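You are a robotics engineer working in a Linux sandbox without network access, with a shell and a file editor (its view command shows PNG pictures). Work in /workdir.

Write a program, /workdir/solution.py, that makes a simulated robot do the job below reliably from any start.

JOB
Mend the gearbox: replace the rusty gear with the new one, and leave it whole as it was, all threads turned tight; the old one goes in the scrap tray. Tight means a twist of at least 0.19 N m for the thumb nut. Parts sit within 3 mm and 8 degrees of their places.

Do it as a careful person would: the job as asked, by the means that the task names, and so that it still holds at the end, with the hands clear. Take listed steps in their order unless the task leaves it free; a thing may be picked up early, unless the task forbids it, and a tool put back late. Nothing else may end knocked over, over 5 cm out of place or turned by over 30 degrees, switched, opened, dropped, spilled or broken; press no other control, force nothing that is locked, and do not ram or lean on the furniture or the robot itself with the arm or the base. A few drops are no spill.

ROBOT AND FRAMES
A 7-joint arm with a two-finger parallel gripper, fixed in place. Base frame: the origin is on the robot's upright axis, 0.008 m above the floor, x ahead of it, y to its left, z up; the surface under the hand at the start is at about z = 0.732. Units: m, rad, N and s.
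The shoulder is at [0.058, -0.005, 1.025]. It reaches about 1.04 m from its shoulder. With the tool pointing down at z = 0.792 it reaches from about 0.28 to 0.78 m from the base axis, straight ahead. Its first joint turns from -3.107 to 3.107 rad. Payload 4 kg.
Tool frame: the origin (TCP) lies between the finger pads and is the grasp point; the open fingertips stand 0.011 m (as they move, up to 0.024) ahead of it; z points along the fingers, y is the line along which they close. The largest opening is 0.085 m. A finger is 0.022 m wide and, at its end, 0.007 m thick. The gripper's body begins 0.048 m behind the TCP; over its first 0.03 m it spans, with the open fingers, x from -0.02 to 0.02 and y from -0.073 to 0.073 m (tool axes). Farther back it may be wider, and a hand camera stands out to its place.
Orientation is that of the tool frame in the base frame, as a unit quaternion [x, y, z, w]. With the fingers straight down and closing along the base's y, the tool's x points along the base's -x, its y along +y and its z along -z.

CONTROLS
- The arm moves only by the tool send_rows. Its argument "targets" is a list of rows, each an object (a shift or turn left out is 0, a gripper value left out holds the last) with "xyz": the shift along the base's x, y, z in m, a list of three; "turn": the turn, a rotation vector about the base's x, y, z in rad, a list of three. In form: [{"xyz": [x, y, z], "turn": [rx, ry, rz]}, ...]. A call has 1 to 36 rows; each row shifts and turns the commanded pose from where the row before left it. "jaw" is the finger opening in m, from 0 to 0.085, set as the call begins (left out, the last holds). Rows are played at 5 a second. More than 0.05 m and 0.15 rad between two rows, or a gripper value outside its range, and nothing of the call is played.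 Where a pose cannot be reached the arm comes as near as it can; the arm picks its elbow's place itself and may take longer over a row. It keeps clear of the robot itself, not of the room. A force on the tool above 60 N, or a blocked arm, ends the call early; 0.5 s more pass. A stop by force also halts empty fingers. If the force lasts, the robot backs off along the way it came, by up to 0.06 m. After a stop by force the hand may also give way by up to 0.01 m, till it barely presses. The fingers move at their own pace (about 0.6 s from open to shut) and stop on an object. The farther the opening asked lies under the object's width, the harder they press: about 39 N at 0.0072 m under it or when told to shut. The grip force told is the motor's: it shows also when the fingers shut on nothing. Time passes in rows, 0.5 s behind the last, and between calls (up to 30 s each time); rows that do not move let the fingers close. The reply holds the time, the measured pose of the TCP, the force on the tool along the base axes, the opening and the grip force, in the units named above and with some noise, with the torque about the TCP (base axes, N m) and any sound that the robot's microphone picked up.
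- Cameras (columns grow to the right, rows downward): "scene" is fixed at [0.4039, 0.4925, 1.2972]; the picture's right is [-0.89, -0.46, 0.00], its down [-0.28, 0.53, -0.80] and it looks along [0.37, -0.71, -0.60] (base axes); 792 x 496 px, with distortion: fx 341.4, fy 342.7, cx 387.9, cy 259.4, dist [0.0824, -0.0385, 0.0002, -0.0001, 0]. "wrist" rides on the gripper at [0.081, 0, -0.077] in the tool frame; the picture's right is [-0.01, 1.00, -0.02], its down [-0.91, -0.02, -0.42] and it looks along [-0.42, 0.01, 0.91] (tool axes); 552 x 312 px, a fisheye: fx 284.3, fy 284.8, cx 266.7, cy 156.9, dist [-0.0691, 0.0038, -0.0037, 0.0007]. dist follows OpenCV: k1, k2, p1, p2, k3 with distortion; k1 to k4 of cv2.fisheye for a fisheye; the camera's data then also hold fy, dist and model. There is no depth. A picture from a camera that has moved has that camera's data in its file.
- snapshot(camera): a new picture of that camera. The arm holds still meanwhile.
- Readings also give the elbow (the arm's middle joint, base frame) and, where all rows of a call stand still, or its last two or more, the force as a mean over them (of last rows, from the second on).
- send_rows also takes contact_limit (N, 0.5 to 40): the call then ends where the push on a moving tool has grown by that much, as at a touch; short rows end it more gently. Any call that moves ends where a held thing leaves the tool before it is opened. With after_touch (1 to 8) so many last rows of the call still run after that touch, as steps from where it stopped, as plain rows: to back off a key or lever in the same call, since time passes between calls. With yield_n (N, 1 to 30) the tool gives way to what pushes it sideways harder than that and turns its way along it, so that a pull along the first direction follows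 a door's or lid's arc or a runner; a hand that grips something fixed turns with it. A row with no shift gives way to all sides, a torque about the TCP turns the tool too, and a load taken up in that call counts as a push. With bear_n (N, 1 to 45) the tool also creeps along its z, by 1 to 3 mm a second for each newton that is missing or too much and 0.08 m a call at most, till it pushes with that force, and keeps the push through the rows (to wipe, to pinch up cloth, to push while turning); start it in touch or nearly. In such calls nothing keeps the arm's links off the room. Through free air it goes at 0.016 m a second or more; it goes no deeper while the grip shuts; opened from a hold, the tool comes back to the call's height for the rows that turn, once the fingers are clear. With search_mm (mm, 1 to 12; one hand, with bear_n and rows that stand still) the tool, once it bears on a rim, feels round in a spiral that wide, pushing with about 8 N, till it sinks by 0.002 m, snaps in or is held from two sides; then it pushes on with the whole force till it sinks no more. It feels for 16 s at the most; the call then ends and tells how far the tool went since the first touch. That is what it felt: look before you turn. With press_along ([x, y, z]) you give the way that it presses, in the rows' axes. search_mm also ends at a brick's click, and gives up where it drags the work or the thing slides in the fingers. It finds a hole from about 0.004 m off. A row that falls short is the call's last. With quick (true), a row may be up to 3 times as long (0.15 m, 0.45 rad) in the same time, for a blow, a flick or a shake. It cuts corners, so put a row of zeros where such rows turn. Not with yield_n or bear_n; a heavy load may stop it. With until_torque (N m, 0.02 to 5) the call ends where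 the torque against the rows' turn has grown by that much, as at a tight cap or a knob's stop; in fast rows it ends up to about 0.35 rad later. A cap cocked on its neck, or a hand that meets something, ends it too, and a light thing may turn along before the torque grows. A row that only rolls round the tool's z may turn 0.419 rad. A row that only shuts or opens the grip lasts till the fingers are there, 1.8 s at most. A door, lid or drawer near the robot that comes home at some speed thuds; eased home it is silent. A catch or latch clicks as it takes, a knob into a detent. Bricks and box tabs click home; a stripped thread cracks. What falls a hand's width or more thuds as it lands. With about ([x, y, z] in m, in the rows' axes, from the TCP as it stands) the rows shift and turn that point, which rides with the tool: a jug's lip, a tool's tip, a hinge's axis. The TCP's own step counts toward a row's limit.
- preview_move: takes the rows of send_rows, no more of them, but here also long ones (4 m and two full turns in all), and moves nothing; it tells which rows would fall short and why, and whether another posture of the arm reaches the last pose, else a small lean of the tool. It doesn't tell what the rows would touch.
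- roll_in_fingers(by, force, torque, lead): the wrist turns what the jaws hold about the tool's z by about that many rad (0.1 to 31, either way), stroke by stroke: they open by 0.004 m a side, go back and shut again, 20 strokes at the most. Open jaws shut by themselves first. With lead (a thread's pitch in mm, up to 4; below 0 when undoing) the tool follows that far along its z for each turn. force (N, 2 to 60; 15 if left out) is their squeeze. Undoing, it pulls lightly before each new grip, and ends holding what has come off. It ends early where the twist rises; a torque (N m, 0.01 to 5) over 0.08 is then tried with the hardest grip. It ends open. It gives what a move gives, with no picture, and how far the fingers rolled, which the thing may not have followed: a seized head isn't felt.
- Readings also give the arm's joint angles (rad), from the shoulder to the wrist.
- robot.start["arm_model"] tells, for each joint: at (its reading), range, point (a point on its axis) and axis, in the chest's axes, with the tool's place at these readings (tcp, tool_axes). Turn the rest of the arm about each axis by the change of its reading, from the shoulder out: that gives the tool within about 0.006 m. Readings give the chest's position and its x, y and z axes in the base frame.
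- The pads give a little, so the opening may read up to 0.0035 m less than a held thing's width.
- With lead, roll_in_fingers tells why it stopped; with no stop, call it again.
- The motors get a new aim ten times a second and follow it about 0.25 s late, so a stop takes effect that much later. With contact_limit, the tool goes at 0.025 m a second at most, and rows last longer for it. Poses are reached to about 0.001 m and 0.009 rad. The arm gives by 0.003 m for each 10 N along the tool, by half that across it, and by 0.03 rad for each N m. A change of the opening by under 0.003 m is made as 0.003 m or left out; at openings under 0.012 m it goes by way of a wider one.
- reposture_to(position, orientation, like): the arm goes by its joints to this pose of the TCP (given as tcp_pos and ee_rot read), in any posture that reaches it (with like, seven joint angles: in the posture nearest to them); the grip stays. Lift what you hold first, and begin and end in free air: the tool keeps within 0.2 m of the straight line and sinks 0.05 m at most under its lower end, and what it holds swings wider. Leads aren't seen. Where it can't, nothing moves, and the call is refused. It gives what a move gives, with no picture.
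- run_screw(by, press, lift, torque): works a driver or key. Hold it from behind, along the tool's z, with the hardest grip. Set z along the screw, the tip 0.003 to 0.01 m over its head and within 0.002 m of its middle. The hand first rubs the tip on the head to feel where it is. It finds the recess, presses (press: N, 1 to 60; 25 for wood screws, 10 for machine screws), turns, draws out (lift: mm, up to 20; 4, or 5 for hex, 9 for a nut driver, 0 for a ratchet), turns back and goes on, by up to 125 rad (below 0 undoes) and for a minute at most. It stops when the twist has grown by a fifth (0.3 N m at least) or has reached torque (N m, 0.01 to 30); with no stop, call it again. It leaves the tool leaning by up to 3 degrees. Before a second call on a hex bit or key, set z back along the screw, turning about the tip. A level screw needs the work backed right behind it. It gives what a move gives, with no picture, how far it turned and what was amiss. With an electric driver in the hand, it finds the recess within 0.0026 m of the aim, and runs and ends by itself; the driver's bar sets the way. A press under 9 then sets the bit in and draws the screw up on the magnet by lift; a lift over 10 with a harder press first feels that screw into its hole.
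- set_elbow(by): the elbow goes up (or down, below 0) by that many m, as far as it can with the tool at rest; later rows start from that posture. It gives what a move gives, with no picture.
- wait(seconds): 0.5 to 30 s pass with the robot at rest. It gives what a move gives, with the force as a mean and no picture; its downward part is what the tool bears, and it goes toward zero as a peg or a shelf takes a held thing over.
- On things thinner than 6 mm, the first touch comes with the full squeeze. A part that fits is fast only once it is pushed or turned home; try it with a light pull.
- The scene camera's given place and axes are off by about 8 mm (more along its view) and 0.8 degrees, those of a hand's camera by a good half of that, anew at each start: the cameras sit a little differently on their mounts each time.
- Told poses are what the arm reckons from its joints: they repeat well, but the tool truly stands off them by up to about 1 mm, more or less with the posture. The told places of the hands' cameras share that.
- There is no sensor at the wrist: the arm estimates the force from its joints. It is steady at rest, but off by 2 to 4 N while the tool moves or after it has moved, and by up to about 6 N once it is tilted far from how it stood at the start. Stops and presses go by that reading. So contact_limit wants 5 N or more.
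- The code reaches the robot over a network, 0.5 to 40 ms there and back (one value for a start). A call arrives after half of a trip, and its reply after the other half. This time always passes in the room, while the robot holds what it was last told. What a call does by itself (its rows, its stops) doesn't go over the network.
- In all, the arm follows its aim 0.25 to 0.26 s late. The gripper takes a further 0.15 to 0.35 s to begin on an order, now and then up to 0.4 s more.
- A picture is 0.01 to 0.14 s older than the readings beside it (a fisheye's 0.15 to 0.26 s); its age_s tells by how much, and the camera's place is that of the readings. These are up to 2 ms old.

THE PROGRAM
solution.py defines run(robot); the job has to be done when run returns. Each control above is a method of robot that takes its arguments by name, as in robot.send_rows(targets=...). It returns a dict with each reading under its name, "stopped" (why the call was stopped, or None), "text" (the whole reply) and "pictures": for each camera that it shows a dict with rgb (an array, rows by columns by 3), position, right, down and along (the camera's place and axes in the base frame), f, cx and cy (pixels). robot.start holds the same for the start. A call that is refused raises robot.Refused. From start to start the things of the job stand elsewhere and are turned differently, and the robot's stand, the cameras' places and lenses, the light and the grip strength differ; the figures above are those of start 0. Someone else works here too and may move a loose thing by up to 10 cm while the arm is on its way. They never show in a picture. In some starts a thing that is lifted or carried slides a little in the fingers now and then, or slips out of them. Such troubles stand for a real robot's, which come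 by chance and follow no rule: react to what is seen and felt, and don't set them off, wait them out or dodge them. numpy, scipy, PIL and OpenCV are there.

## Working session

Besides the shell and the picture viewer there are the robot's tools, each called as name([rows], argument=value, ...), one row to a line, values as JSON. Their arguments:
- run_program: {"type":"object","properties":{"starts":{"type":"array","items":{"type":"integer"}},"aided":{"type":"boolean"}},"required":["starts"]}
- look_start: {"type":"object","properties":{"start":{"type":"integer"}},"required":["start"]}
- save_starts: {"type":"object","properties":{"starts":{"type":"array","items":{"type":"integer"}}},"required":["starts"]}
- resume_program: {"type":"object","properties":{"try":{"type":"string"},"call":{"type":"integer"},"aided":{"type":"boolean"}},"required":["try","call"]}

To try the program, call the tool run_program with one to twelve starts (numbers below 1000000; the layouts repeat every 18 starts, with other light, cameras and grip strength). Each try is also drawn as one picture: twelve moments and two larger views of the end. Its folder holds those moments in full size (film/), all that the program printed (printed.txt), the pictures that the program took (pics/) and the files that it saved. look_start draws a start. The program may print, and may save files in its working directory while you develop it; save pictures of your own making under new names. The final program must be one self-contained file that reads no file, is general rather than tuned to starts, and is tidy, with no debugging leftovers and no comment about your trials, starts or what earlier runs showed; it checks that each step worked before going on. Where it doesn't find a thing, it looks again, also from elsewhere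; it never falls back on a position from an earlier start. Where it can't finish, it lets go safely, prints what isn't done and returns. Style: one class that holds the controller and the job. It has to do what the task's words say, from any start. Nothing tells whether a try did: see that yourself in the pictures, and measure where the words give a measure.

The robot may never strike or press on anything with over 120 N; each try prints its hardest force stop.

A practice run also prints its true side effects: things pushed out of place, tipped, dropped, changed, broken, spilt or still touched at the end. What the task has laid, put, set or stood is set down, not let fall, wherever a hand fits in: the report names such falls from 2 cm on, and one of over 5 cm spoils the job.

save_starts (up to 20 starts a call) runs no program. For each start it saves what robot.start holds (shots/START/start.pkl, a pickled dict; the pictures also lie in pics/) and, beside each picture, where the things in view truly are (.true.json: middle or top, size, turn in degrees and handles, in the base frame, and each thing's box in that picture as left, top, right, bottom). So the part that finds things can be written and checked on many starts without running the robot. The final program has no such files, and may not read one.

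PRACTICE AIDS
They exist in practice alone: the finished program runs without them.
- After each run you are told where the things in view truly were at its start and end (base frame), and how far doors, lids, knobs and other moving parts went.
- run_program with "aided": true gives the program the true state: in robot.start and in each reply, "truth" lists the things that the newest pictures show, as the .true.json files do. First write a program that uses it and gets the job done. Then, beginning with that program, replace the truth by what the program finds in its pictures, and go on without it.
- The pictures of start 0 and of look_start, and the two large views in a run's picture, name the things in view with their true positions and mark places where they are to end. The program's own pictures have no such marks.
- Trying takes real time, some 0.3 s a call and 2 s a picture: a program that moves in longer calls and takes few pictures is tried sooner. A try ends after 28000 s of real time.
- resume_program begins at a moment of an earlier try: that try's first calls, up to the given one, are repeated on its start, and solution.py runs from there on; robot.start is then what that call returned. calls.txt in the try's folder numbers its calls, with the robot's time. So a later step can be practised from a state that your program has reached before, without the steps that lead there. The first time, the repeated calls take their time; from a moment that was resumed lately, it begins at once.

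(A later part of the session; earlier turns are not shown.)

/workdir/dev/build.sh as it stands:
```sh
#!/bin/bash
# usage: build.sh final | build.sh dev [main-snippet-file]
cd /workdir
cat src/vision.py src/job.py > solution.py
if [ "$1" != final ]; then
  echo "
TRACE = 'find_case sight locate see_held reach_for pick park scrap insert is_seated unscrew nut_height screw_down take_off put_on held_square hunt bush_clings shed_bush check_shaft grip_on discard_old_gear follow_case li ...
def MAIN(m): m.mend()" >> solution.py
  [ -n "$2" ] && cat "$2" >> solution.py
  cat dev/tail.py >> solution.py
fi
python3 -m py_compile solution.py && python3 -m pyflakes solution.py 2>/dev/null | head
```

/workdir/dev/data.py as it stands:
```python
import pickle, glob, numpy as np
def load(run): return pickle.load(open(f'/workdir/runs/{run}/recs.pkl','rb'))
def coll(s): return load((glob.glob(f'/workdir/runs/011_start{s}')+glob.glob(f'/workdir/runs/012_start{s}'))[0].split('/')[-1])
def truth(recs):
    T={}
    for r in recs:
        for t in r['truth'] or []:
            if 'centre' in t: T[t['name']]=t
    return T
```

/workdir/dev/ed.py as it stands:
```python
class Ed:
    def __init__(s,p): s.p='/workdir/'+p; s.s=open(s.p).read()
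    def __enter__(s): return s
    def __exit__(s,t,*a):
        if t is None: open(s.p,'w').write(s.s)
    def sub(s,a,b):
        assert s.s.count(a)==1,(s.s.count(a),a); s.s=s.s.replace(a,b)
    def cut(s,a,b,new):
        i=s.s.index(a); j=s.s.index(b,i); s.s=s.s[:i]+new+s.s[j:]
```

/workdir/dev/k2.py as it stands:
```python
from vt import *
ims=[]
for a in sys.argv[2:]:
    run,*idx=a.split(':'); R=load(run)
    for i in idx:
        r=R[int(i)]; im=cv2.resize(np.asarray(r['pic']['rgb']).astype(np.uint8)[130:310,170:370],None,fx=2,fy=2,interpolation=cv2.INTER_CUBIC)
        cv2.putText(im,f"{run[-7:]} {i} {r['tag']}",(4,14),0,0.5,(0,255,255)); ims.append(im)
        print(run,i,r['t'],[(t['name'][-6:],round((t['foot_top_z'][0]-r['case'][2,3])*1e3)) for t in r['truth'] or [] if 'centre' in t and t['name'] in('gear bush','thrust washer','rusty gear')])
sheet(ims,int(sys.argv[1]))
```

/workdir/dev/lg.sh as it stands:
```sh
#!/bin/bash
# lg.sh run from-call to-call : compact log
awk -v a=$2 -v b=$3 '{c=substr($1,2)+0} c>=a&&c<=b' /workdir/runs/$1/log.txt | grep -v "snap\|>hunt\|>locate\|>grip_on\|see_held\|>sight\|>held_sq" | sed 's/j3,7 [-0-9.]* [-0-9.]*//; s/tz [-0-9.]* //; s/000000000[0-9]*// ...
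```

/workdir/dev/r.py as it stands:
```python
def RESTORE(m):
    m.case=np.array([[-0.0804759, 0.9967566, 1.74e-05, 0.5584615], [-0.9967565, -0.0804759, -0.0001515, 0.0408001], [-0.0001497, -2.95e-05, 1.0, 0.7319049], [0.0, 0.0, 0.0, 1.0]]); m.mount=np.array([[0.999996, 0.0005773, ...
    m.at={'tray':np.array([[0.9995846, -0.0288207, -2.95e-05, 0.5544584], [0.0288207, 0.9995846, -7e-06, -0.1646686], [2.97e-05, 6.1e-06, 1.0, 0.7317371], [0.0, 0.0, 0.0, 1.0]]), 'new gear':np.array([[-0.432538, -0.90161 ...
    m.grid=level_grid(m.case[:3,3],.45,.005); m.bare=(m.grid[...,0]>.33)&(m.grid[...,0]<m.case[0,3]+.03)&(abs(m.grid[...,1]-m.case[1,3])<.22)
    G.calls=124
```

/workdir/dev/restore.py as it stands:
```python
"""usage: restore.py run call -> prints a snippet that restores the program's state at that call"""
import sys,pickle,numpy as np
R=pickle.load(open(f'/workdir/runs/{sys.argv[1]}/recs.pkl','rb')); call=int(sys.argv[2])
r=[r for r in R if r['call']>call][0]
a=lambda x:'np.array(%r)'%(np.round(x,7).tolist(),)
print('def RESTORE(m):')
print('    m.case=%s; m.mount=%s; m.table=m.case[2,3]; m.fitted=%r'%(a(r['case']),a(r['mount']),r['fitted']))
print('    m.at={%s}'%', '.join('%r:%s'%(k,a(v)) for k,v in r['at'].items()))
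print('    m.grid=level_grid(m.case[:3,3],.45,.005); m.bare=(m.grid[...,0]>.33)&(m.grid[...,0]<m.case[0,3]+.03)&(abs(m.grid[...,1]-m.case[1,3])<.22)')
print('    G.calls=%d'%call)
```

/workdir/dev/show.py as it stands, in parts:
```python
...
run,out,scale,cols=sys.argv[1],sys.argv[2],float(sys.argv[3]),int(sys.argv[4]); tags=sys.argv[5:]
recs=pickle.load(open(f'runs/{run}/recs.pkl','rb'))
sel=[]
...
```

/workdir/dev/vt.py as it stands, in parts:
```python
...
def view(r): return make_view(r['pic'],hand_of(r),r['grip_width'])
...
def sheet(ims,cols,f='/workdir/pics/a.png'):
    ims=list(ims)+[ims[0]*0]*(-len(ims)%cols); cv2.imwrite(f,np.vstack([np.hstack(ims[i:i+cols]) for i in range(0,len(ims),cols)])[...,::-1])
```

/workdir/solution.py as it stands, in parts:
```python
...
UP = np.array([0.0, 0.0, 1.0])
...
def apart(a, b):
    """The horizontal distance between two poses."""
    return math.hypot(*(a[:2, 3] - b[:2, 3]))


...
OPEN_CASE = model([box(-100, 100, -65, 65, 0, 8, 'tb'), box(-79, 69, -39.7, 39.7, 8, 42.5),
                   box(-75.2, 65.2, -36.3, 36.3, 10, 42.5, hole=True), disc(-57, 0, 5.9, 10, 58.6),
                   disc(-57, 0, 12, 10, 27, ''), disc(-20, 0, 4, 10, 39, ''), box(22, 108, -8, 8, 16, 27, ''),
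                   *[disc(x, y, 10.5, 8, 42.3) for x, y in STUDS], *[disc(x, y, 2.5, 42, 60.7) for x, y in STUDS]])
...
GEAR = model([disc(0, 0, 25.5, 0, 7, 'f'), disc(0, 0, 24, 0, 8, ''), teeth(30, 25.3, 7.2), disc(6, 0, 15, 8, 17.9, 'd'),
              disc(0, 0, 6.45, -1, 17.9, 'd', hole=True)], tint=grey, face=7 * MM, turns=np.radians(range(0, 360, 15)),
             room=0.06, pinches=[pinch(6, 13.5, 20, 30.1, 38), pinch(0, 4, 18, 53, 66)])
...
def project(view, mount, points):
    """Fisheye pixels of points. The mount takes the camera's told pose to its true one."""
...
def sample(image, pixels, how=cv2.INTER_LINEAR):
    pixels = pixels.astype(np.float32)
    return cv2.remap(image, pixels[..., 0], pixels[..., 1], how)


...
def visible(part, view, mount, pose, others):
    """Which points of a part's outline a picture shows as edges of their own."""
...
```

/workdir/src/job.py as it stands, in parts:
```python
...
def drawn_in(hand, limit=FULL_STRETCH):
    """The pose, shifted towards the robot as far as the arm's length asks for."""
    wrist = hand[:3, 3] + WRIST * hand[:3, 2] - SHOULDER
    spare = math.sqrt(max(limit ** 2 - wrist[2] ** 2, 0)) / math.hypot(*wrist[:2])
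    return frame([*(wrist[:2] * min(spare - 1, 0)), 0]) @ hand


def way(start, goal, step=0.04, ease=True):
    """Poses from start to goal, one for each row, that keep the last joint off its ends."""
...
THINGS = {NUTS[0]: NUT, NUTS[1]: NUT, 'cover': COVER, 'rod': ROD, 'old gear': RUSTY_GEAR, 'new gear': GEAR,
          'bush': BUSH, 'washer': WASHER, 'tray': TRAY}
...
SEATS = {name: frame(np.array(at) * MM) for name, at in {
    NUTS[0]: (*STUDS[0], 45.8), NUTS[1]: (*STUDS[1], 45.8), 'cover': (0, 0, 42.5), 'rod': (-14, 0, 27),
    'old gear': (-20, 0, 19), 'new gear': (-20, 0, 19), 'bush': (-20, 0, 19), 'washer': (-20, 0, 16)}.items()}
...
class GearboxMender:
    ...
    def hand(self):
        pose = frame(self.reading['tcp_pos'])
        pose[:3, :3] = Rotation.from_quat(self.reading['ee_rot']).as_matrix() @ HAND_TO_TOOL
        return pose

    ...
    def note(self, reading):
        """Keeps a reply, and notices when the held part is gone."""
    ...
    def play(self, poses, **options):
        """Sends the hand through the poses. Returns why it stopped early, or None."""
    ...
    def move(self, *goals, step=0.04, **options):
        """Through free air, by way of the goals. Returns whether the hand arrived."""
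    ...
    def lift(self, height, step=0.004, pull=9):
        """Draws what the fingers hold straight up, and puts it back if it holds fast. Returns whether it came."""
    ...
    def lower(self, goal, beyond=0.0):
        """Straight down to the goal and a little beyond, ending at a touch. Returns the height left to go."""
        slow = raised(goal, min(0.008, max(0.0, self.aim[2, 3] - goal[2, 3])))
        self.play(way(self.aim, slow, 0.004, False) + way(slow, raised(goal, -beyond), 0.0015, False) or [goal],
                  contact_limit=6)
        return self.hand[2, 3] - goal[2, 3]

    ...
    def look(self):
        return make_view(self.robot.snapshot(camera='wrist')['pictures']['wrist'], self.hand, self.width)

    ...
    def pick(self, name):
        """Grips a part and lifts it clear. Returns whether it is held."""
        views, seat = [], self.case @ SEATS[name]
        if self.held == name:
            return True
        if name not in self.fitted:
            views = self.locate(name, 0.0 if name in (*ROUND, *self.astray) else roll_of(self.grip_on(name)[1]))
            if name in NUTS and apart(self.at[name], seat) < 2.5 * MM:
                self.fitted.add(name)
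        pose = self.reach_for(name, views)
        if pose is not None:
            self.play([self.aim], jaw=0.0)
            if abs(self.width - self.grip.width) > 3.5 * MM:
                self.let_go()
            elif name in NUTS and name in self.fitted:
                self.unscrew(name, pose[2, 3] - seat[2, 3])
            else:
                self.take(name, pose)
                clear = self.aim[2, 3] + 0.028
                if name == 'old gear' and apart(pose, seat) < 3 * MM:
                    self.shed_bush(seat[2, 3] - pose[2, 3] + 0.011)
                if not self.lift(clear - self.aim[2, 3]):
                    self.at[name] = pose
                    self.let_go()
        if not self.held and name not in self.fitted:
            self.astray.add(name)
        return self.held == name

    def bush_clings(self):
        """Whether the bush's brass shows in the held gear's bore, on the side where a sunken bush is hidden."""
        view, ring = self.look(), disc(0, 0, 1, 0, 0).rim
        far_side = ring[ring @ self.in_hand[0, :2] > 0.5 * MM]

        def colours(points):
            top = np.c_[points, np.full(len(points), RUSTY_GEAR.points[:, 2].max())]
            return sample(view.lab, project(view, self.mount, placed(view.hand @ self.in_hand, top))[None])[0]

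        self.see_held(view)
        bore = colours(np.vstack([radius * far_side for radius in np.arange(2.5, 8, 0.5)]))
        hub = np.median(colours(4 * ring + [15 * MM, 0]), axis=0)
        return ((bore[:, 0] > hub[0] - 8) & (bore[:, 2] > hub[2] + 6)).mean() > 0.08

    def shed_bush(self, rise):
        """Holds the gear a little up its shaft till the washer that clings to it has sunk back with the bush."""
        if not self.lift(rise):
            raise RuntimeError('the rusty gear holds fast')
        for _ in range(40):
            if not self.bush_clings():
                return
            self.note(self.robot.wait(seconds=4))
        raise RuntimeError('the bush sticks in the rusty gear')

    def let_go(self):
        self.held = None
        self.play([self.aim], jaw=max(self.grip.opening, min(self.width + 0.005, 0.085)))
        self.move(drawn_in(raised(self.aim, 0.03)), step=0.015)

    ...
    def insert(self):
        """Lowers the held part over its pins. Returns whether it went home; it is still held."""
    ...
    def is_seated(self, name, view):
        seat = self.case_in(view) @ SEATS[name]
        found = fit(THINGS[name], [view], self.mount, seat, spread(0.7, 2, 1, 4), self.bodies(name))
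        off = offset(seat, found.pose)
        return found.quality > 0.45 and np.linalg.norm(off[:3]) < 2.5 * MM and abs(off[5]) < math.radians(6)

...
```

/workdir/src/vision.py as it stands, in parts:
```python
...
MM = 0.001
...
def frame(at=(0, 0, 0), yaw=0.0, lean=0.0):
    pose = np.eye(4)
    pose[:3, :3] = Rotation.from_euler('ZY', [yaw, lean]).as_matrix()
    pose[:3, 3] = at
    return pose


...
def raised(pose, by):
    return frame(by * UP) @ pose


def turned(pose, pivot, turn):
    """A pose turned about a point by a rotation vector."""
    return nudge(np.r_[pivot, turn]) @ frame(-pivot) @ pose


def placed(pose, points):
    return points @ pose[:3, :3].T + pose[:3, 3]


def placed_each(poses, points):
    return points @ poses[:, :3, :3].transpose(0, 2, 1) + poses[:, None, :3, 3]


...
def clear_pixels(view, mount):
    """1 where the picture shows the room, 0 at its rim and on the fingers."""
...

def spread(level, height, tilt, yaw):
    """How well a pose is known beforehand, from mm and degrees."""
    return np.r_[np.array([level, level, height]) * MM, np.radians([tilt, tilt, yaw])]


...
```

```bash
cd /workdir/dev && python3 k2.py 4 027_start18:28:29:30:31 027_start24:28:29:30:31:32:33:34:35 027_start25:34:35:36:37:38; cd ..; dev/lg.sh 027_start18 126 150 110 | grep "send\|>park"; echo; dev/lg.sh 027_start25 139 166 110 | grep "send\|>park"; cat runs/02[2-5]_*/printed.txt
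```

```text
027_start18 28 364.6 [('washer', 16), ('r bush', 43), ('y gear', 59)]
027_start18 29 370.8 [('washer', 16), ('r bush', 43), ('y gear', 59)]
027_start18 30 377.1 [('washer', 16), ('r bush', 44), ('y gear', 59)]
027_start18 31 386.4 [('washer', 16), ('r bush', 16), ('y gear', 5)]
027_start24 28 370.6 [('r bush', 44), ('y gear', 59)]
027_start24 29 377.1 [('r bush', 44), ('y gear', 59)]
027_start24 30 384.8 [('r bush', 44), ('y gear', 59)]
027_start24 31 394.1 [('washer', 16), ('r bush', 7), ('y gear', 22)]
027_start24 32 401.2 [('r bush', 7), ('y gear', 22)]
027_start24 33 407.9 [('washer', 16), ('r bush', 8), ('y gear', 23)]
027_start24 34 416.1 [('r bush', 8), ('y gear', 23)]
027_start24 35 424.9 [('r bush', 7), ('y gear', 22)]
027_start25 34 397.0 [('washer', 16), ('r bush', 45), ('y gear', 59)]
027_start25 35 403.6 [('washer', 16), ('r bush', 45), ('y gear', 59)]
027_start25 36 409.9 [('washer', 16), ('r bush', 46), ('y gear', 60)]
027_start25 37 419.5 [('r bush', 9), ('y gear', 23)]
027_start25 38 427.0 [('washer', 16), ('y gear', 22)]
126 send 19 p [551.0,-170.7,824.0] e [-0.0,-0.5,-0.2] f [-1.3,0.0,-2.1] w 0.0299 
128 send 5 p [551.3,-171.0,804.2] e [-0.3,-0.7,-0.2] f [-0.8,0.8,-3.5] w 0.0299 
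129 send 16 {'cl': 6} p [552.0,-171.4,785.5] e [0.4,-1.1,21.1] f [-1.8,1.1,-1.3] w 0.0299 stopped in row 7: TO
130 send 9 p [552.2,-170.7,824.3] e [0.6,-0.4,-0.1] f [-0.1,-0.2,-1.2] w 0.0299 
132 send 5 p [551.7,-170.2,804.6] e [0.1,-0.0,-0.2] f [-0.3,1.0,-2.3] w 0.0299 
133 send 16 {'cl': 6} p [552.3,-170.8,785.1] e [0.7,-0.6,20.3] f [-1.1,-0.3,-1.4] w 0.0299 stopped in row 7: T
134 send 9 p [551.6,-170.2,824.4] e [-0.0,-0.0,-0.4] f [-1.5,-1.0,-2.0] w 0.0299 
136 send 5 p [551.6,-170.5,804.1] e [0.1,-0.1,-0.5] f [0.1,0.6,-1.2] w 0.0299 
137 send 16 {'cl': 6} p [551.3,-170.9,785.3] e [-0.2,-0.5,20.7] f [-1.7,-0.2,-0.2] w 0.0299 stopped in row 8: 
138 send 9 p [551.4,-170.4,824.7] e [-0.1,-0.0,0.1] f [-1.4,1.3,-0.5] w 0.0299 
140 send 5 p [552.0,-170.7,805.0] e [0.6,-0.7,-0.0] f [-1.8,0.2,-2.6] w 0.0299 
141 send 16 {'cl': 6} p [551.6,-170.9,785.5] e [0.2,-0.9,20.5] f [-0.5,0.4,-1.7] w 0.0299 stopped in row 8: TO
141 >park [] old gear
142 send 24 p [494.0,199.6,787.3] e [-0.5,-0.4,-1.0] f [0.7,1.6,-2.4] w 0.0296 
144 send 7 p [497.2,191.8,780.6] e [-0.1,0.0,0.2] f [-0.1,1.7,-1.4] w 0.0296 
145 send 12 {'cl': 6} p [497.1,191.8,767.1] e [-0.2,0.0,6.7] f [-0.3,1.6,1.2] w 0.0296 stopped in row 10: TOUC
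146 send 1 {'jaw': 0.038} p [497.0,191.8,767.1] e [-0.3,0.0,0.0] f [-0.3,1.6,1.0] w 0.038 
147 send 6 p [497.5,192.2,797.3] e [0.2,0.4,0.2] f [-1.0,1.2,0.9] w 0.038 
148 send 1 {'jaw': 0.044} p [497.5,192.2,797.2] e [0.2,0.3,0.1] f [-1.2,1.3,1.1] w 0.0439 
149 send 11 p [497.0,192.1,952.3] e [-0.3,0.2,0.4] f [-1.4,0.1,-0.1] w 0.0439 

139 send 19 p [683.5,-259.3,838.9] e [-0.1,-0.6,-0.4] f [0.0,0.0,-0.8] w 0.03 
141 send 5 p [684.0,-258.2,819.0] e [0.3,0.2,-0.4] f [0.0,1.0,0.4] w 0.03 
142 send 16 {'cl': 6} p [684.5,-258.4,798.1] e [0.8,0.0,18.7] f [0.1,-0.7,-1.6] w 0.03 stopped in row 9: TOUCH
143 send 9 p [683.9,-258.4,839.2] e [0.2,0.0,-0.2] f [1.0,-1.2,0.4] w 0.03 
145 send 5 p [684.0,-258.1,819.6] e [0.0,0.1,0.1] f [0.6,-1.7,-1.2] w 0.03 
146 send 16 {'cl': 6} p [684.7,-258.3,798.2] e [0.7,-0.1,18.7] f [0.9,0.3,-3.2] w 0.03 stopped in row 8: TOUCH
147 send 9 p [684.4,-258.3,838.7] e [0.4,-0.1,-0.8] f [-1.8,0.6,-1.2] w 0.03 
149 send 5 p [684.2,-258.2,819.2] e [0.1,0.0,-0.4] f [0.3,-1.1,-1.2] w 0.03 
150 send 16 {'cl': 6} p [685.4,-258.4,797.9] e [1.3,-0.2,18.3] f [1.5,0.8,1.0] w 0.03 stopped in row 8: TOUCH
151 send 9 p [683.6,-258.5,839.8] e [-0.5,-0.3,0.2] f [0.8,1.1,-1.1] w 0.03 
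153 send 5 p [684.3,-258.3,819.2] e [0.2,-0.1,-0.5] f [0.0,0.6,-0.8] w 0.03 
154 send 16 {'cl': 6} p [684.8,-258.8,797.9] e [0.7,-0.6,18.2] f [0.6,1.3,-0.8] w 0.03 stopped in row 9: TOUCH
154 >park [] old gear
155 send 24 p [596.2,117.5,802.3] e [-0.0,-0.3,-0.2] f [-1.1,-0.2,-3.8] w 0.03 
157 send 5 p [597.1,117.4,799.9] e [0.3,-0.4,5.4] f [-1.3,-0.1,7.1] w 0.03 
158 send 13 {'cl': 6} p [597.4,116.6,799.8] e [0.6,-1.2,25.3] f [0.7,-1.4,-1.2] w 0.03 stopped in row 3: TOUCH
159 send 21 p [419.4,-92.4,802.1] e [-0.1,0.1,-0.4] f [0.8,0.7,-0.9] w 0.03 
161 send 5 p [419.0,-92.8,793.8] e [-0.1,-0.0,-0.7] f [0.1,0.1,-0.1] w 0.03 
162 send 12 {'cl': 6} p [419.4,-93.3,779.8] e [0.3,-0.5,5.3] f [0.2,-1.0,1.7] w 0.03 stopped in row 11: TOUCH
163 send 1 {'jaw': 0.038} p [419.4,-93.3,779.8] e [0.3,-0.5,0.0] f [0.1,-1.2,1.6] w 0.0384 
164 send 6 p [419.5,-93.1,809.6] e [0.4,-0.3,-0.2] f [1.0,0.1,0.4] w 0.0384 
165 send 1 {'jaw': 0.044399999999999995} p [419.5,-93.2,809.6] e [0.3,-0.4,-0.2] f [0.6,0.1,0.4] w 0.0443 
166 send 10 p [419.0,-92.8,966.2] e [-0.2,0.0,0.5] f [0.4,-0.8,0.8] w 0.0443 
0:[12,12,0]>-,- 1:(25,12,[12,12,12])>29,29 2:(25,12,[12,12,12])>28,28 3:(25,11,[11,11,11])>28,28 4:(25,12,[12,12,12])>28,28 5:(25,12,[12,12,12])>27,27 6:(25,12,[11,11,11])>29,28 7:(25,12,[12,12,12])>29,29 8:(25,12,[12,12,12])>28,28 9:(25,12,[12,12,12])>28,28 10:(25,12,[12,12,12])>29,29 11:(25,11,[11,11,11])>29,29
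sim 1827.2 real 3011 calls 836
0:(6,11,[11,10,0])>-,- 1:[0]>-,- gap-0 2:(25,11,[11,11,11])>28,28 3:(25,11,[11,11,11])>28,28 4:(25,11,[11,11,11])>28,28 5:(25,12,[12,12,12])>29,29 6:(25,13,[12,12,12])>29,29 7:(25,12,[12,12,12])>29,29 8:(25,12,[12,12,12])>29,29 9:(25,12,[12,12,12])>29,29 10:(25,12,[12,12,12])>29,29 11:(25,11,[12,12,12])>29,30
sim 1747.9 real 2604 calls 796
0:[0]>-,- 1:(25,11,[11,11,11])>29,29 2:(25,12,[12,12,12])>29,29 3:(25,12,[12,12,12])>28,28 4:(25,11,[11,11,11])>28,28 5:(25,12,[12,12,12])>29,29 6:(25,12,[12,12,12])>28,28 7:(25,12,[12,12,12])>28,29 8:(25,12,[12,12,12])>29,29 9:(25,11,[11,11,11])>28,28 10:(25,11,[11,11,11])>29,28 11:(25,12,[11,11,11])>28,29
sim 1844.7 real 3018 calls 832
the cover slipped out of the fingers
0:[11,10,0]>-,- gap1 1:(8,11,[10,10,0])>-,- 2:(25,11,[11,11,11])>28,28 3:(25,12,[12,12,12])>28,28 4:(25,11,[11,11,11])>28,28 5:(25,11,[11,11,11])>28,28 6:(25,11,[11,11,11])>28,28 7:(25,12,[12,12,12])>29,29 8:(25,12,[12,12,12])>29,29 9:(25,12,[12,12,12])>29,29 10:(25,11,[11,11,11])>28,29 11:(25,12,[12,12,12])>29,29
sim 2007.5 real 3257 calls 860
0:[0]>-,- gap1 1:(25,11,[10,10,10])>28,28 2:(25,10,[10,10,10])>28,28 3:(25,10,[10,10,10])>27,27 4:(25,11,[11,11,11])>28,27 5:(25,11,[11,11,11])>28,28 6:(25,12,[12,12,12])>28,28 7:(25,11,[11,11,11])>29,28 8:(25,10,[10,10,10])>28,28 9:(25,12,[12,12,12])>29,29 10:(25,11,[11,11,11])>29,29 11:(25,12,[12,12,12])>27,27
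sim 1838.5 real 2756 calls 834
0:[1]>-,- 1:(25,12,[12,12,12])>29,29 2:(25,11,[11,11,11])>28,28 3:(25,12,[12,12,12])>29,29 4:(25,11,[11,11,11])>28,28 5:(25,12,[12,12,12])>29,28 6:(25,11,[11,11,11])>29,28 7:(25,11,[11,11,11])>29,29 8:(25,12,[12,12,12])>29,29 9:(25,13,[12,12,12])>29,29 10:(25,12,[11,11,11])>29,28 11:(25,12,[12,12,12])>29,29
sim 1838.0 real 2601 calls 832
up11 [('bush', 31, 0), ('gear', 31, 0)]; bob [('bush', 30, 0), ('gear', 30, 0)]; bob [('bush', 30, 0), ('gear', 30, 0)]; bob [('bush', 30, 0), ('gear', 30, 0)]; up55 [('sher', 16, 0), ('bush', 74, 0), ('gear', 74, 0)]; bob0.01 [('sher', 16, 0), ('bush', 74, 0), ('gear', 74, 0)]; bob0.02 [('sher', 16, 0), ('bush', 75, 0), ('gear', 75, 0)]; bob0.04 [('sher', 16, 0), ('bush', 75, 0), ('gear', 74, 0)]; aside [('sher', 16, 0), ('bush', 85, 0), ('gear', 85, 0)]; sim 406.6 real 58 calls 154
up24 [('bush', 43, 0), ('gear', 43, 0)] -1.4; push [('bush', 31, 0), ('gear', 31, 0)] -0.2; centre [('bush', 31, 0), ('gear', 31, 0)] -1.3; wait [('bush', 31, 0), ('gear', 31, 0)] -1.0; up [('bush', 49, 0), ('gear', 49, 0)] -2.8; sim 397.9 real 48 calls 146
up24 [('bush', 43, 0), ('gear', 43, 0)] -1.2; push [('bush', 32, 4), ('gear', 29, 2)] -2.9; centre [('bush', 34, 3), ('gear', 30, 2)] -2.6; wait [('bush', 34, 3), ('gear', 30, 2)] -2.4; up [('bush', 51, 3), ('gear', 47, 2)] -2.2; sim 398.1 real 47 calls 146
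```

```bash
cd /workdir && cat > dev/m2.py <<'E'
def BZ():
    G.m.look(); d = {t['name']: (round((t['foot_top_z'][0] - G.m.table) * 1e3 - 19), t['tilt'], round(t['yaw'])) for t in G.truth}
    return d.get('gear bush', (-99,)), d.get('rusty gear')
def TR(tag=''):
    b, g = BZ(); print(tag, b, g, end='; '); return b[0]
def MAIN(m):
    RESTORE(m); TR('start')
    top = raised(m.aim, -0.004); m.move(top, step=0.004); TR('24')
    mouth = placed(m.case, np.array([-20, 0, 19 + 26]) * MM)
    def sway(amp, axis): return [frame(np.eye(3)[axis] * amp * MM * (1 - k / 18) * math.sin(k * math.pi / 3)) @ top for k in range(1, 19)]
    def rock(amp, axis): return [turned(top, mouth, np.eye(3)[axis] * amp * (1 - k / 18) * math.sin(k * math.pi / 3)) for k in range(1, 19)]
    for tag, poses in [('sway1.5', sway(1.5, 0) + sway(1.5, 1)), ('sway3', sway(3, 0) + sway(3, 1)), ('rock.06', rock(.06, 0) + rock(.06, 1)), ('rock.12', rock(.12, 0) + rock(.12, 1)), ('twist', rock(0.17, 2)), ('sway4.5', sway(4.5, 0) + sway(4.5, 1))]:
        m.play(poses)
        if TR(tag) < 2: break
E
python3 dev/restore.py 027_start18 125 > dev/r.py; cat dev/r.py dev/m2.py > dev/s.py; dev/build.sh dev dev/s.py
```

```text
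(no output)
```

resume_program(try="027_start18", call=125, aided=true)

```text
start 18: the program ran to its end; ended at 379 s after 9 calls; force stops 0; side effects: gb gear old is still touched; picture: runs/029_start18/film.png
truly, at the start (base frame, m): gear case middle [0.559, 0.04, 0.763], turned -94.0 degrees; gear middle [0.644, 0.304, 0.75], turned 126.0 degrees; drive pinion middle [0.563, 0.097, 0.772], turned -94.0 degrees; drive slider middle [0.554, -0.025, 0.76], turned -94.0 degrees; slider wiper middle [0.554, -0.027, 0.767], turned -94.0 degrees; gear case cover middle [0.559, 0.045, 0.784], turned -94.0 degrees; thumb nut middle [0.512, 0.084, 0.786], turned -94.0 degrees; thumb nut middle [0.605, -0.003, 0.786], turned -94.0 degrees; scrap tray top [0.555, -0.165, 0.736], turned -88.0 degrees; scrap tray middle [0.555, -0.165, 0.745], turned -88.0 degrees; green work t-shirt middle [0.672, -0.378, 0.792], its own corners (two of the hem, then the upper outer ends) [[0.709, -0.295, 0.739], [0.69, -0.335, 0.739], [0.63, -0.302, 0.755], [0.647, -0.297, 0.739]], the middle of its top edge [0.664, -0.396, 0.834], 10% lying open; small laundry basket middle [0.668, -0.385, 0.777], turned -92.0 degrees; gearbox leaflet middle [0.817, 0.033, 0.865], turned -101.0 degrees
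truly, at the end (base frame, m): gear case middle [0.559, 0.04, 0.763], turned -94.0 degrees; thrust washer middle [0.561, 0.06, 0.75], turned -94.0 degrees; gear middle [0.644, 0.304, 0.75], turned 126.0 degrees; drive pinion middle [0.563, 0.097, 0.772], turned -93.0 degrees; drive slider middle [0.554, -0.025, 0.76], turned -95.0 degrees; connecting rod middle [0.366, -0.119, 0.736], turned -119.0 degrees; slider wiper middle [0.554, -0.027, 0.767], turned -95.0 degrees; gear case cover middle [0.377, 0.151, 0.742], turned -74.0 degrees; thumb nut middle [0.434, 0.041, 0.74], turned 116.0 degrees; thumb nut middle [0.429, -0.029, 0.74], turned 115.0 degrees; rusty gear middle [0.561, 0.06, 0.785], turned -93.0 degrees; scrap tray top [0.555, -0.165, 0.736], turned -88.0 degrees; scrap tray middle [0.555, -0.165, 0.745], turned -88.0 degrees; gearbox leaflet middle [0.817, 0.033, 0.865], turned -101.0 degrees; gear board middle [0.56, 0.378, 0.741], turned -88.0 degrees
start (12, 0, -93) (28, 0, -93); 24 (8, 1, -93) (24, 0, -93); sway1.5 (8, 4, -93) (24, 0, -93); sway3 (8, 2, -94) (25, 0, -93); rock.06 (-99,) (25, 0, -93); sim 379.0 real 59 calls 134
```

```bash
cd /workdir && cat > dev/m2.py <<'E'
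def BZ():
    G.m.look(); d = {t['name']: (round((t['foot_top_z'][0] - G.m.table) * 1e3 - 19), t['tilt']) for t in G.truth}
    return d.get('gear bush', (-9,)), d.get('rusty gear')
def TR(tag=''):
    b, g = BZ(); print(tag, *b, '/', g[0], end='; '); return b[0]
def MAIN(m):
    RESTORE(m); rng = np.random.default_rng(2)
    base = raised(m.aim, -0.028); top = raised(base, 0.024); m.move(top, step=0.004)
    mouth = placed(m.case, np.array([-20, 0, 19 + 26]) * MM)
    def rock(amp, axis, n=18): return [turned(top, mouth, np.eye(3)[axis] * amp * (1 - k / n) * math.sin(k * math.pi / 3)) for k in range(1, n + 1)]
    for k in range(14):
        b = TR(f'\n{k} up')
        if b >= 2:
            if b > 12: top = raised(m.aim, (10 - b) * MM); m.play(way(m.aim, top, 0.002), contact_limit=8); top = m.aim; TR('low')
            for a in (0.06, 0.06, 0.1, 0.1, 0.15, 0.15):
                m.play(rock(a, 0) + rock(a, 1))
                if TR(f'r{a}') < 2: break
            else: return
        for j in range(25):
            if m.hand[2, 3] < base[2, 3] + 0.015: break
            off = frame((*(rng.normal(size=2) * 0.5 * MM * (j > 0)), 0)) @ base
            m.play(way(m.aim, raised(off, 0.023), 0.004, False)); m.play(way(m.aim, raised(off, 0.0125), 0.002, False), contact_limit=6)
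        base = off
        off = frame((*(rng.normal(size=2) * 0.8 * MM), 0)) @ base; top = raised(off, 0.024)
        m.play([raised(off, 0.013)] * 2); m.play(way(m.aim, top, 0.004))
E
python3 dev/restore.py 027_start24 125 > dev/r.py; cat dev/r.py dev/m2.py > dev/s.py; dev/build.sh dev dev/s.py
```

```text
(no output)
```

resume_program(try="027_start24", call=125, aided=true)

```text
start 24: the program ran to its end; ended at 421 s after 21 calls; force stops 0; side effects: gb gear old is still touched; picture: runs/030_start24/film.png
truly, at the start (base frame, m): gear case middle [0.666, 0.039, 0.777], turned -85.0 degrees; gear middle [0.727, 0.242, 0.764], turned 175.0 degrees; drive pinion middle [0.66, 0.096, 0.786], turned -85.0 degrees; drive slider middle [0.672, -0.025, 0.773], turned -85.0 degrees; gear case cover middle [0.665, 0.044, 0.798], turned -85.0 degrees; thumb nut middle [0.612, 0.075, 0.8], turned -85.0 degrees; thumb nut middle [0.719, 0.004, 0.8], turned -85.0 degrees; scrap tray top [0.722, -0.194, 0.75], turned -89.0 degrees; gear board middle [0.739, 0.322, 0.755], turned -92.0 degrees
truly, at the end (base frame, m): gear case middle [0.666, 0.039, 0.777], turned -85.0 degrees; thrust washer middle [0.664, 0.059, 0.764], turned -84.0 degrees; gear bush middle [0.664, 0.059, 0.789], turned -85.0 degrees; gear middle [0.727, 0.242, 0.764], turned 175.0 degrees; drive pinion middle [0.66, 0.096, 0.786], turned -84.0 degrees; drive slider middle [0.672, -0.025, 0.773], turned -85.0 degrees; connecting rod middle [0.531, 0.154, 0.75], turned -70.0 degrees; slider wiper middle [0.672, -0.027, 0.781], turned -85.0 degrees; gear case cover middle [0.517, -0.095, 0.756], turned -101.0 degrees; thumb nut middle [0.545, 0.01, 0.754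], turned 121.0 degrees; thumb nut middle [0.535, 0.078, 0.754], turned 138.0 degrees; rusty gear middle [0.664, 0.058, 0.798], turned -84.0 degrees; scrap tray top [0.722, -0.194, 0.75], turned -89.0 degrees; scrap tray middle [0.722, -0.194, 0.759], turned -89.0 degrees; gear board middle [0.739, 0.322, 0.755], turned -92.0 degrees; gearbox leaflet middle [1.002, 0.066, 0.879], turned -88.0 degrees

0 up 9 0 / 24; r0.06 -9 / 23; 
1 up 12 0 / 23; r0.06 12 4 / 24; r0.06 12 5 / 23; r0.1 12 4 / 23; r0.1 12 5 / 24; r0.15 13 5 / 22; r0.15 14 3 / 22; sim 420.6 real 166 calls 146
```

```bash
cd /workdir/dev && cat > e3.py <<'E'
from ed import *
with Ed('src/job.py') as e:
    e.sub('''        return ((bore[:, 0] > hub[0] - 8) & (bore[:, 2] > hub[2] + 6)).mean() > 0.08
''','''        lighter, _, yellower = (bore - hub).T
        return ((lighter > 15) | (lighter > -8) & (yellower > 6)).mean() > 0.08
''')
    e.cut('''    def shed_bush(self''','''    def let_go(''','''    def draw_off_shaft(self, seated):
        """Lifts the rusty gear so that the washer and the bush stay behind; seated is the hand's pose on it at home.

        The washer clings to the gear for a while and carries the bush, so both get time to sink back. The bush can
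        also wedge in the end of the bore, from which rocking frees it while the shaft still guides it.
        """
        if not self.lift(seated[2, 3] + 0.011 - self.aim[2, 3]):
            raise RuntimeError('the rusty gear holds fast')
        for _ in range(40):
            if not self.bush_clings():
                break
            self.note(self.robot.wait(seconds=4))
        else:
            raise RuntimeError('the bush sticks in the rusty gear')
        free, clear = raised(seated, 0.024), raised(seated, 0.05)
        mouth = placed(free @ self.in_hand, 2 * MM * UP)
        self.move(free, step=0.004)
        for swing in (0.06, 0.08, 0.1):
            self.play([turned(free, mouth, swing * (1 - k / 18) * math.sin(k * math.pi / 3) * axis)
                       for axis in np.eye(3)[:2] for k in range(1, 19)])
            self.move(drawn_in(clear), step=0.008)
            self.move(drawn_in(clear @ frame((0.012, 0, 0.012))))
            if self.is_seated('bush', self.look()):
                return
            self.move(drawn_in(clear))
            if self.lower(free) > 2 * MM:
                break
        self.move(drawn_in(clear), step=0.008)

''')
    e.cut('''                clear = self.aim[2, 3] + 0.028''','''                    self.at[name] = pose
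''','''                if name == 'old gear' and apart(pose, seat) < 3 * MM and pose[2, 3] < seat[2, 3] + 0.01:
                    self.draw_off_shaft(raised(self.aim, seat[2, 3] - pose[2, 3]))
                elif not self.lift(0.028):
''')
E
python3 e3.py; sed -i 's/shed_bush/draw_off_shaft/' build.sh; cd ..; dev/build.sh dev; cd dev; cat > tb.py <<'E'
import sys; sys.path.insert(0,'/workdir')
from vt import *
import solution as S, glob, inspect, textwrap
src=textwrap.dedent(inspect.getsource(S.GearboxMender.bush_clings.__wrapped__)).replace('.mean() > 0.08','.mean()'); exec(src,S.__dict__)
for d in sorted(glob.glob('/workdir/runs/02[167]_*')):
    R=load(d.split('/')[-1]); out=[]
    for r in R:
        if r['tag']!='bush_clings': continue
        m=S.GearboxMender(Record(start=r)); m.case,m.mount,m.at,m.fitted=r['case'],r['mount'],dict(r['at']),r['fitted']; m.held,m.in_hand,m.grip=r['held'],r['in_hand'],S.GEAR.pinches[0]
        m.look=lambda:view(r); T={t['name']:t['foot_top_z'][0] for t in r['truth'] if 'foot_top_z' in t}
        out.append('%d:%.2f'%(round((T['rusty gear']-T.get('gear bush',0))*1e3),S.bush_clings(m)))
    print(d[-11:],*out[:2],*out[2:][-2:])
E
python3 tb.py; grep -h -A22 ">check_shaft" ../runs/027_*/log.txt | grep "fit BUSH\|fit WASHER" | awk '{printf "%s %s; ",$4,$7}'
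```

```text
/021_start0 0:0.42 0:0.36 3:0.76 767:0.00
/021_start1 0:0.35 1:0.45 15:0.00
021_start11 0:0.33 0:0.29 0:0.33 14:0.00
021_start12
/021_start4 15:0.00
/021_start6 1:0.40 15:0.00
/021_start8 0:0.47 11:0.00 16:0.00
/021_start9 0:0.31 11:0.00 12:0.00 17:0.00
026_start13 0:0.47 12:0.00
026_start14
026_start15
026_start16
/026_start2 11:0.00
/026_start3 9:0.00
/026_start5
/026_start7 0:0.38 0:0.38 0:0.38 11:0.00
027_start15 0:0.42 0:0.42 0:0.42 10:0.00
027_start18 12:0.00
027_start19 0:0.31 0:0.33 11:0.00
027_start20 0:0.33 10:0.00
027_start21 0:0.35
027_start22 0:0.44 11:0.00
027_start23 0:0.33 0:0.29 0:0.29 11:0.00
027_start24 11:0.00
027_start25 0:0.44 0:0.40 0:0.42 11:0.00
027_start26 0:0.36 0:0.38 11:0.00
027_start27 0:0.35 0:0.36 2:0.45 11:0.00
027_start28 0:0.38 11:0.00
WASHER 0.98; BUSH 0.78; WASHER 0.96; BUSH 0.78; WASHER 0.98; BUSH 0.84; WASHER 0.0; BUSH 0.24; WASHER 0.02; BUSH 0.23; BUSH 0.72; WASHER 1.0; WASHER 0.98; BUSH 0.64; WASHER 1.0; BUSH 0.8; WASHER 0.96; BUSH 0.73; BUSH 0.76; WASHER 0.98; 
```

```bash
cd /workdir/dev && sed -i 's/frame((0.012, 0, 0.012))/frame((0.02, 0, 0.012))/' ../src/job.py && cat > mkset.py <<'E'
"""collects recorded hunts into sets/hunts.pkl"""
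import sys,re,glob,os; sys.path.insert(0,'/workdir')
from vt import *
out=[]
for d in sorted(glob.glob('/workdir/runs/0[2-9]*')):
    if not os.path.exists(d+'/recs.pkl'): continue
    L=open(d+'/log.txt').read().split('\n')
    if not any('>hunt' in l for l in L): continue
    R=load(d.split('/')[-1]); snap=0; n=0; lastreach={}; pend=None
    for l in L:
        m=re.search(r'snap (\d+)',l)
        if m:
            snap=int(m[1])
            if pend: lastreach.setdefault(pend,snap); pend=None
        m=re.search(r">reach_for \['([a-z ]+)",l)
        if m: pend=m[1]
        if '>locate' in l: n=0
        m=re.search(r">hunt \['([a-z ]+)",l)
        if m and 'at' in R[snap] and m[1] in lastreach and snap+2<len(R):
            out.append(dict(run=d.split('/')[-1],i=snap,name=m[1],n=n,recs=R[snap:snap+3],ref=R[lastreach[m[1]]])); n+=1
pickle.dump(out,open('/workdir/dev/hunts.pkl','wb'))
print(len(out)); print([(k,h['run'][2:].replace('_start','/'),h['i'],h['name']) for k,h in enumerate(out) if h['n']==0])
E
python3 mkset.py; nproc; cat > lk.py <<'E'
import sys; sys.path.insert(0,'/workdir')
from vt import *
import solution as S
H=pickle.load(open('/workdir/dev/hunts.pkl','rb'))
def hue_bins(rgb):
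    log=np.log(rgb+0.03)
    return ((log[...,[0,2]]-log[...,1:2])*25+50).clip(0,99).astype(int)@[100,1]
def likeness(v,colours):
    bins=hue_bins(cv2.GaussianBlur(v.rgb,(0,0),0.8))
    own,al=(cv2.GaussianBlur(np.bincount(b.ravel(),minlength=10000).reshape(100,100)/b.size,(0,0),s).ravel() for b,s in ((hue_bins(colours),2.5),(bins,0.8)))
    return (own/(own+al))[bins].astype(np.float32)
ims=[]
for k in map(int,sys.argv[1:]):
    h=H[k]; r=h['ref']; part=S.THINGS[h['name']]; pose=r['case']@S.SEATS[h['name']] if h['name'] in r['fitted'] else r['at'][h['name']]; v=view(r)
    col=sample(v.rgb,project(v,r['mount'],placed(pose,part.core[visible(part,v,r['mount'],pose,[(OPEN_CASE,r['case'])])]))[None])[0]
    for q in h['recs']:
        v=view(q); ims.append(cv2.resize((255*(v.rgb*0.4+0.6*likeness(v,col)[...,None]*[0,1,1])).astype(np.uint8),None,fx=.5,fy=.5,interpolation=cv2.INTER_AREA))
sheet(ims,6)
E
```

```text
170
[(0, '1/11', 33, 'new gear'), (2, '1/12', 22, 'rod'), (4, '1/12', 29, 'rod'), (6, '1/12', 36, 'rod'), (8, '1/12', 43, 'rod'), (10, '1/12', 50, 'rod'), (12, '1/12', 57, 'rod'), (16, '1/12', 70, 'rod'), (18, '1/12', 77, 'rod'), (20, '1/12', 84, 'rod'), (24, '1/6', 22, 'rod'), (25, '2/4', 19, 'cover'), (33, '6/13', 16, 'second nut'), (34, '6/13', 29, 'old gear'), (35, '6/13', 35, 'old gear'), (45, '6/14', 19, 'cover'), (51, '6/16', 16, 'second nut'), (57, '6/2', 16, 'second nut'), (61, '6/2', 32, 'cover'), (62, '6/2', 39, 'rod'), (63, '6/2', 46, 'old gear'), (64, '6/2', 51, 'old gear'), (72, '6/3', 26, 'old gear'), (73, '6/3', 34, 'new gear'), (74, '6/3', 44, 'new gear'), (75, '6/3', 53, 'rod'), (76, '6/3', 81, 'second nut'), (77, '6/5', 13, 'first nut'), (79, '6/5', 21, 'first nut'), (80, '6/7', 13, 'first nut'), (87, '6/7', 35, 'first nut'), (95, '6/7', 60, 'first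 nut'), (103, '6/7', 86, 'first nut'), (104, '6/7', 102, 'old gear'), (105, '6/7', 118, 'new gear'), (106, '6/7', 122, 'new gear'), (107, '6/7', 136, 'cover'), (108, '6/7', 144, 'first nut'), (114, '6/7', 163, 'first nut'), (120, '6/7', 182, 'first nut'), (126, '6/7', 201, 'first nut'), (132, '6/7', 220, 'first nut'), (138, '6/7', 239, 'first nut'), (144, '6/7', 258, 'first nut'), (150, '6/7', 278, 'first nut'), (151, '6/7', 282, 'first nut'), (152, '7/21', 43, 'washer'), (153, '7/21', 49, 'washer'), (154, '7/21', 55, 'washer'), (155, '7/21', 61, 'washer'), (156, '7/21', 67, 'washer'), (157, '7/21', 73, 'washer'), (158, '7/21', 79, 'washer'), (159, '7/21', 85, 'washer'), (160, '7/21', 91, 'washer'), (161, '7/23', 57, 'first nut'), (162, '7/27', 39, 'new gear'), (163, '7/27', 71, 'second nut'), (165, '7/28', 34, 'new gear'), (166, '7/28', 43, 'new gear'), (167, '7/28', 52, 'new gear'), (168, '7/28', 82, 'second nut')]
2
```

```bash
cd /workdir/dev && python3 lk.py 0 2 24 25 35 45 51 57 64 75 76 77 80 103 108 161; cd ..; for s in 27 28; do grep -n ">park\|>put_on\|HUNT\|<held_square False\|<insert\|<is_seated False\|<pick False" runs/027_start$s/log.txt | sed 's/^[0-9]*:\[\([0-9]*\) [0-9]*\] */\1/; s/tilt.*//' | tail -n +7 | tr '\n' ' '; echo; done
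```

```text
148>put_on ['new gear']  159<pick False 164>put_on ['new gear']  170HUNT new gear 0.79 [697.5, 293.3, 747.9]  184<insert True 187>put_on ['rod']  201<insert True 204>put_on ['cover']  216<insert True 219>put_on ['first nut']  232<insert True 277>put_on ['second nut']  281<pick False 286>put_on ['second nut']  292HUNT second nut 0.93 [435.5, -73.4, 742.4]  298HUNT second nut 0.89 [435.8, -73.6, 743.1]  308<insert True 
135>put_on ['new gear']  146<pick False 151>put_on ['new gear']  157HUNT new gear 0.82 [593.0, 320.9, 752.3]  170<insert True 173<is_seated False 178>put_on ['new gear']  184HUNT new gear 0.82 [554.5, 117.2, 760.9]  196<insert True 199<is_seated False 204>put_on ['new gear']  210HUNT new gear 0.83 [554.5, 117.5, 761.4]  222<insert True 225>put_on ['rod']  239<insert True 242>put_on ['cover']  254<insert True 257>put_on ['first nut']  269<insert True 304>put_on ['second nut']  308<pick False 313>put_on ['second nut']  319HUNT second nut 0.95 [457.8, -20.0, 747.3]  325HUNT second nut 0.87 [457.6, -20.0, 747.3]  331<held_square False 331>park [] second nut 342>put_on ['second nut']  354<insert True /workdir/dev/lk.py:11: RuntimeWarning: invalid value encountered in divide
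  return (own/(own+al))[bins].astype(np.float32)
```

View /workdir/pics/a.png

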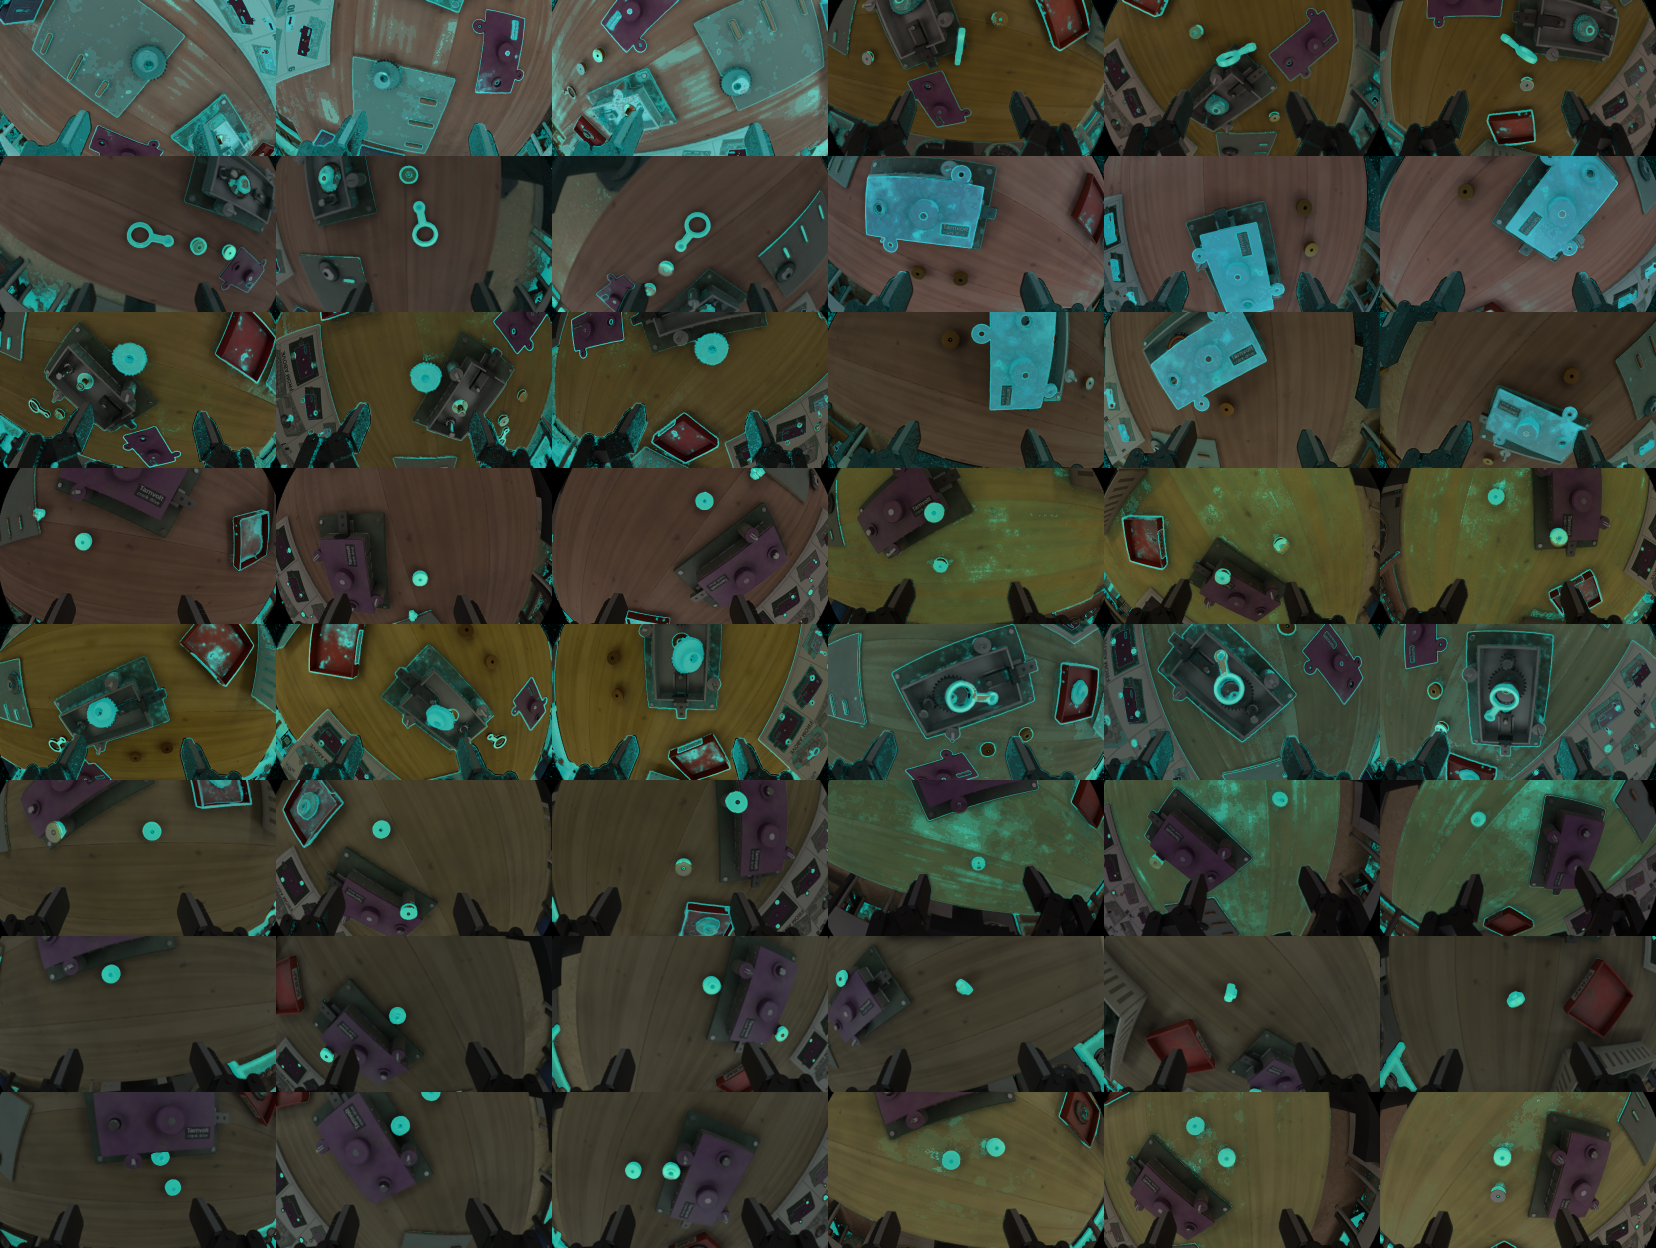

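```bash
cd /workdir/dev && cat > e5.py <<'E'
from ed import *
with Ed('src/vision.py') as e:
    e.cut('''    core, like, seen = placed_each(''','''def spread(level''','''    core, like, seen = part.core[::len(part.core) // 16], 0, 0
    for view in views:
        clear = clear_pixels(view, mount)
        both = np.dstack([view.like * clear, clear])
        shares = np.vstack([sample(both, project(view, mount, placed_each(poses[first:first + 2000], core))).mean(1)
                            for first in range(0, len(poses), 2000)])
        like, seen = like + shares[:, 0], seen + shares[:, 1]
    return (like / np.maximum(seen, len(views) / 2) / 0.8).clip(0, 1) ** 2


''')
E
python3 e5.py; ./build.sh dev; timeout 570 python3 th2.py 0 2 24 25 35 45 51 57 64 73 75 77 79 80 103 108 162 166
```

```text
0 new gear q0.54 col0.44 err[-1, 1, -8] tilt 0/0 8s
2 rod q0.83 col1.00 err[1, 0, 1] tilt 90/90 7s
24 rod q0.75 col1.00 err[-1, 0, 0] tilt 0/0 7s
25 cover q0.76 col0.70 err[-1, 4, -4] tilt 8/8 9s
35 old gear q0.94 col1.00 err[634, 77, 759] tilt 179/0 7s
45 cover q0.77 col0.69 err[4, 2, -4] tilt 10/10 8s
51 second nut q0.54 col0.92 err[4, 3, -3] tilt 143/90 5s
57 second nut q0.86 col1.00 err[0, 0, 1] tilt 0/0 5s
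64 old gear q0.90 col1.00 err[-2, -1, -4] tilt 34/34 7s
73 new gear q0.49 col0.42 err[-1, 0, -5] tilt 13/10 6s
75 rod q0.75 col1.00 err[0, 0, 1] tilt 20/20 6s
77 first nut q0.76 col1.00 err[0, 2, 0] tilt 175/180 5s
79 first nut q0.68 col1.00 err[0, 0, 2] tilt 90/90 5s
80 first nut q0.68 col1.00 err[530, -50, 754] tilt 178/0 5s
103 first nut q0.68 col1.00 err[1, 0, 1] tilt 90/90 5s
108 first nut q0.73 col1.00 err[1, 0, -3] tilt 17/180 5s
162 new gear q0.57 col0.50 err[0, 0, -8] tilt 0/0 8s
166 new gear q0.47 col0.36 err[1, -1, -8] tilt 0/0 7s
```

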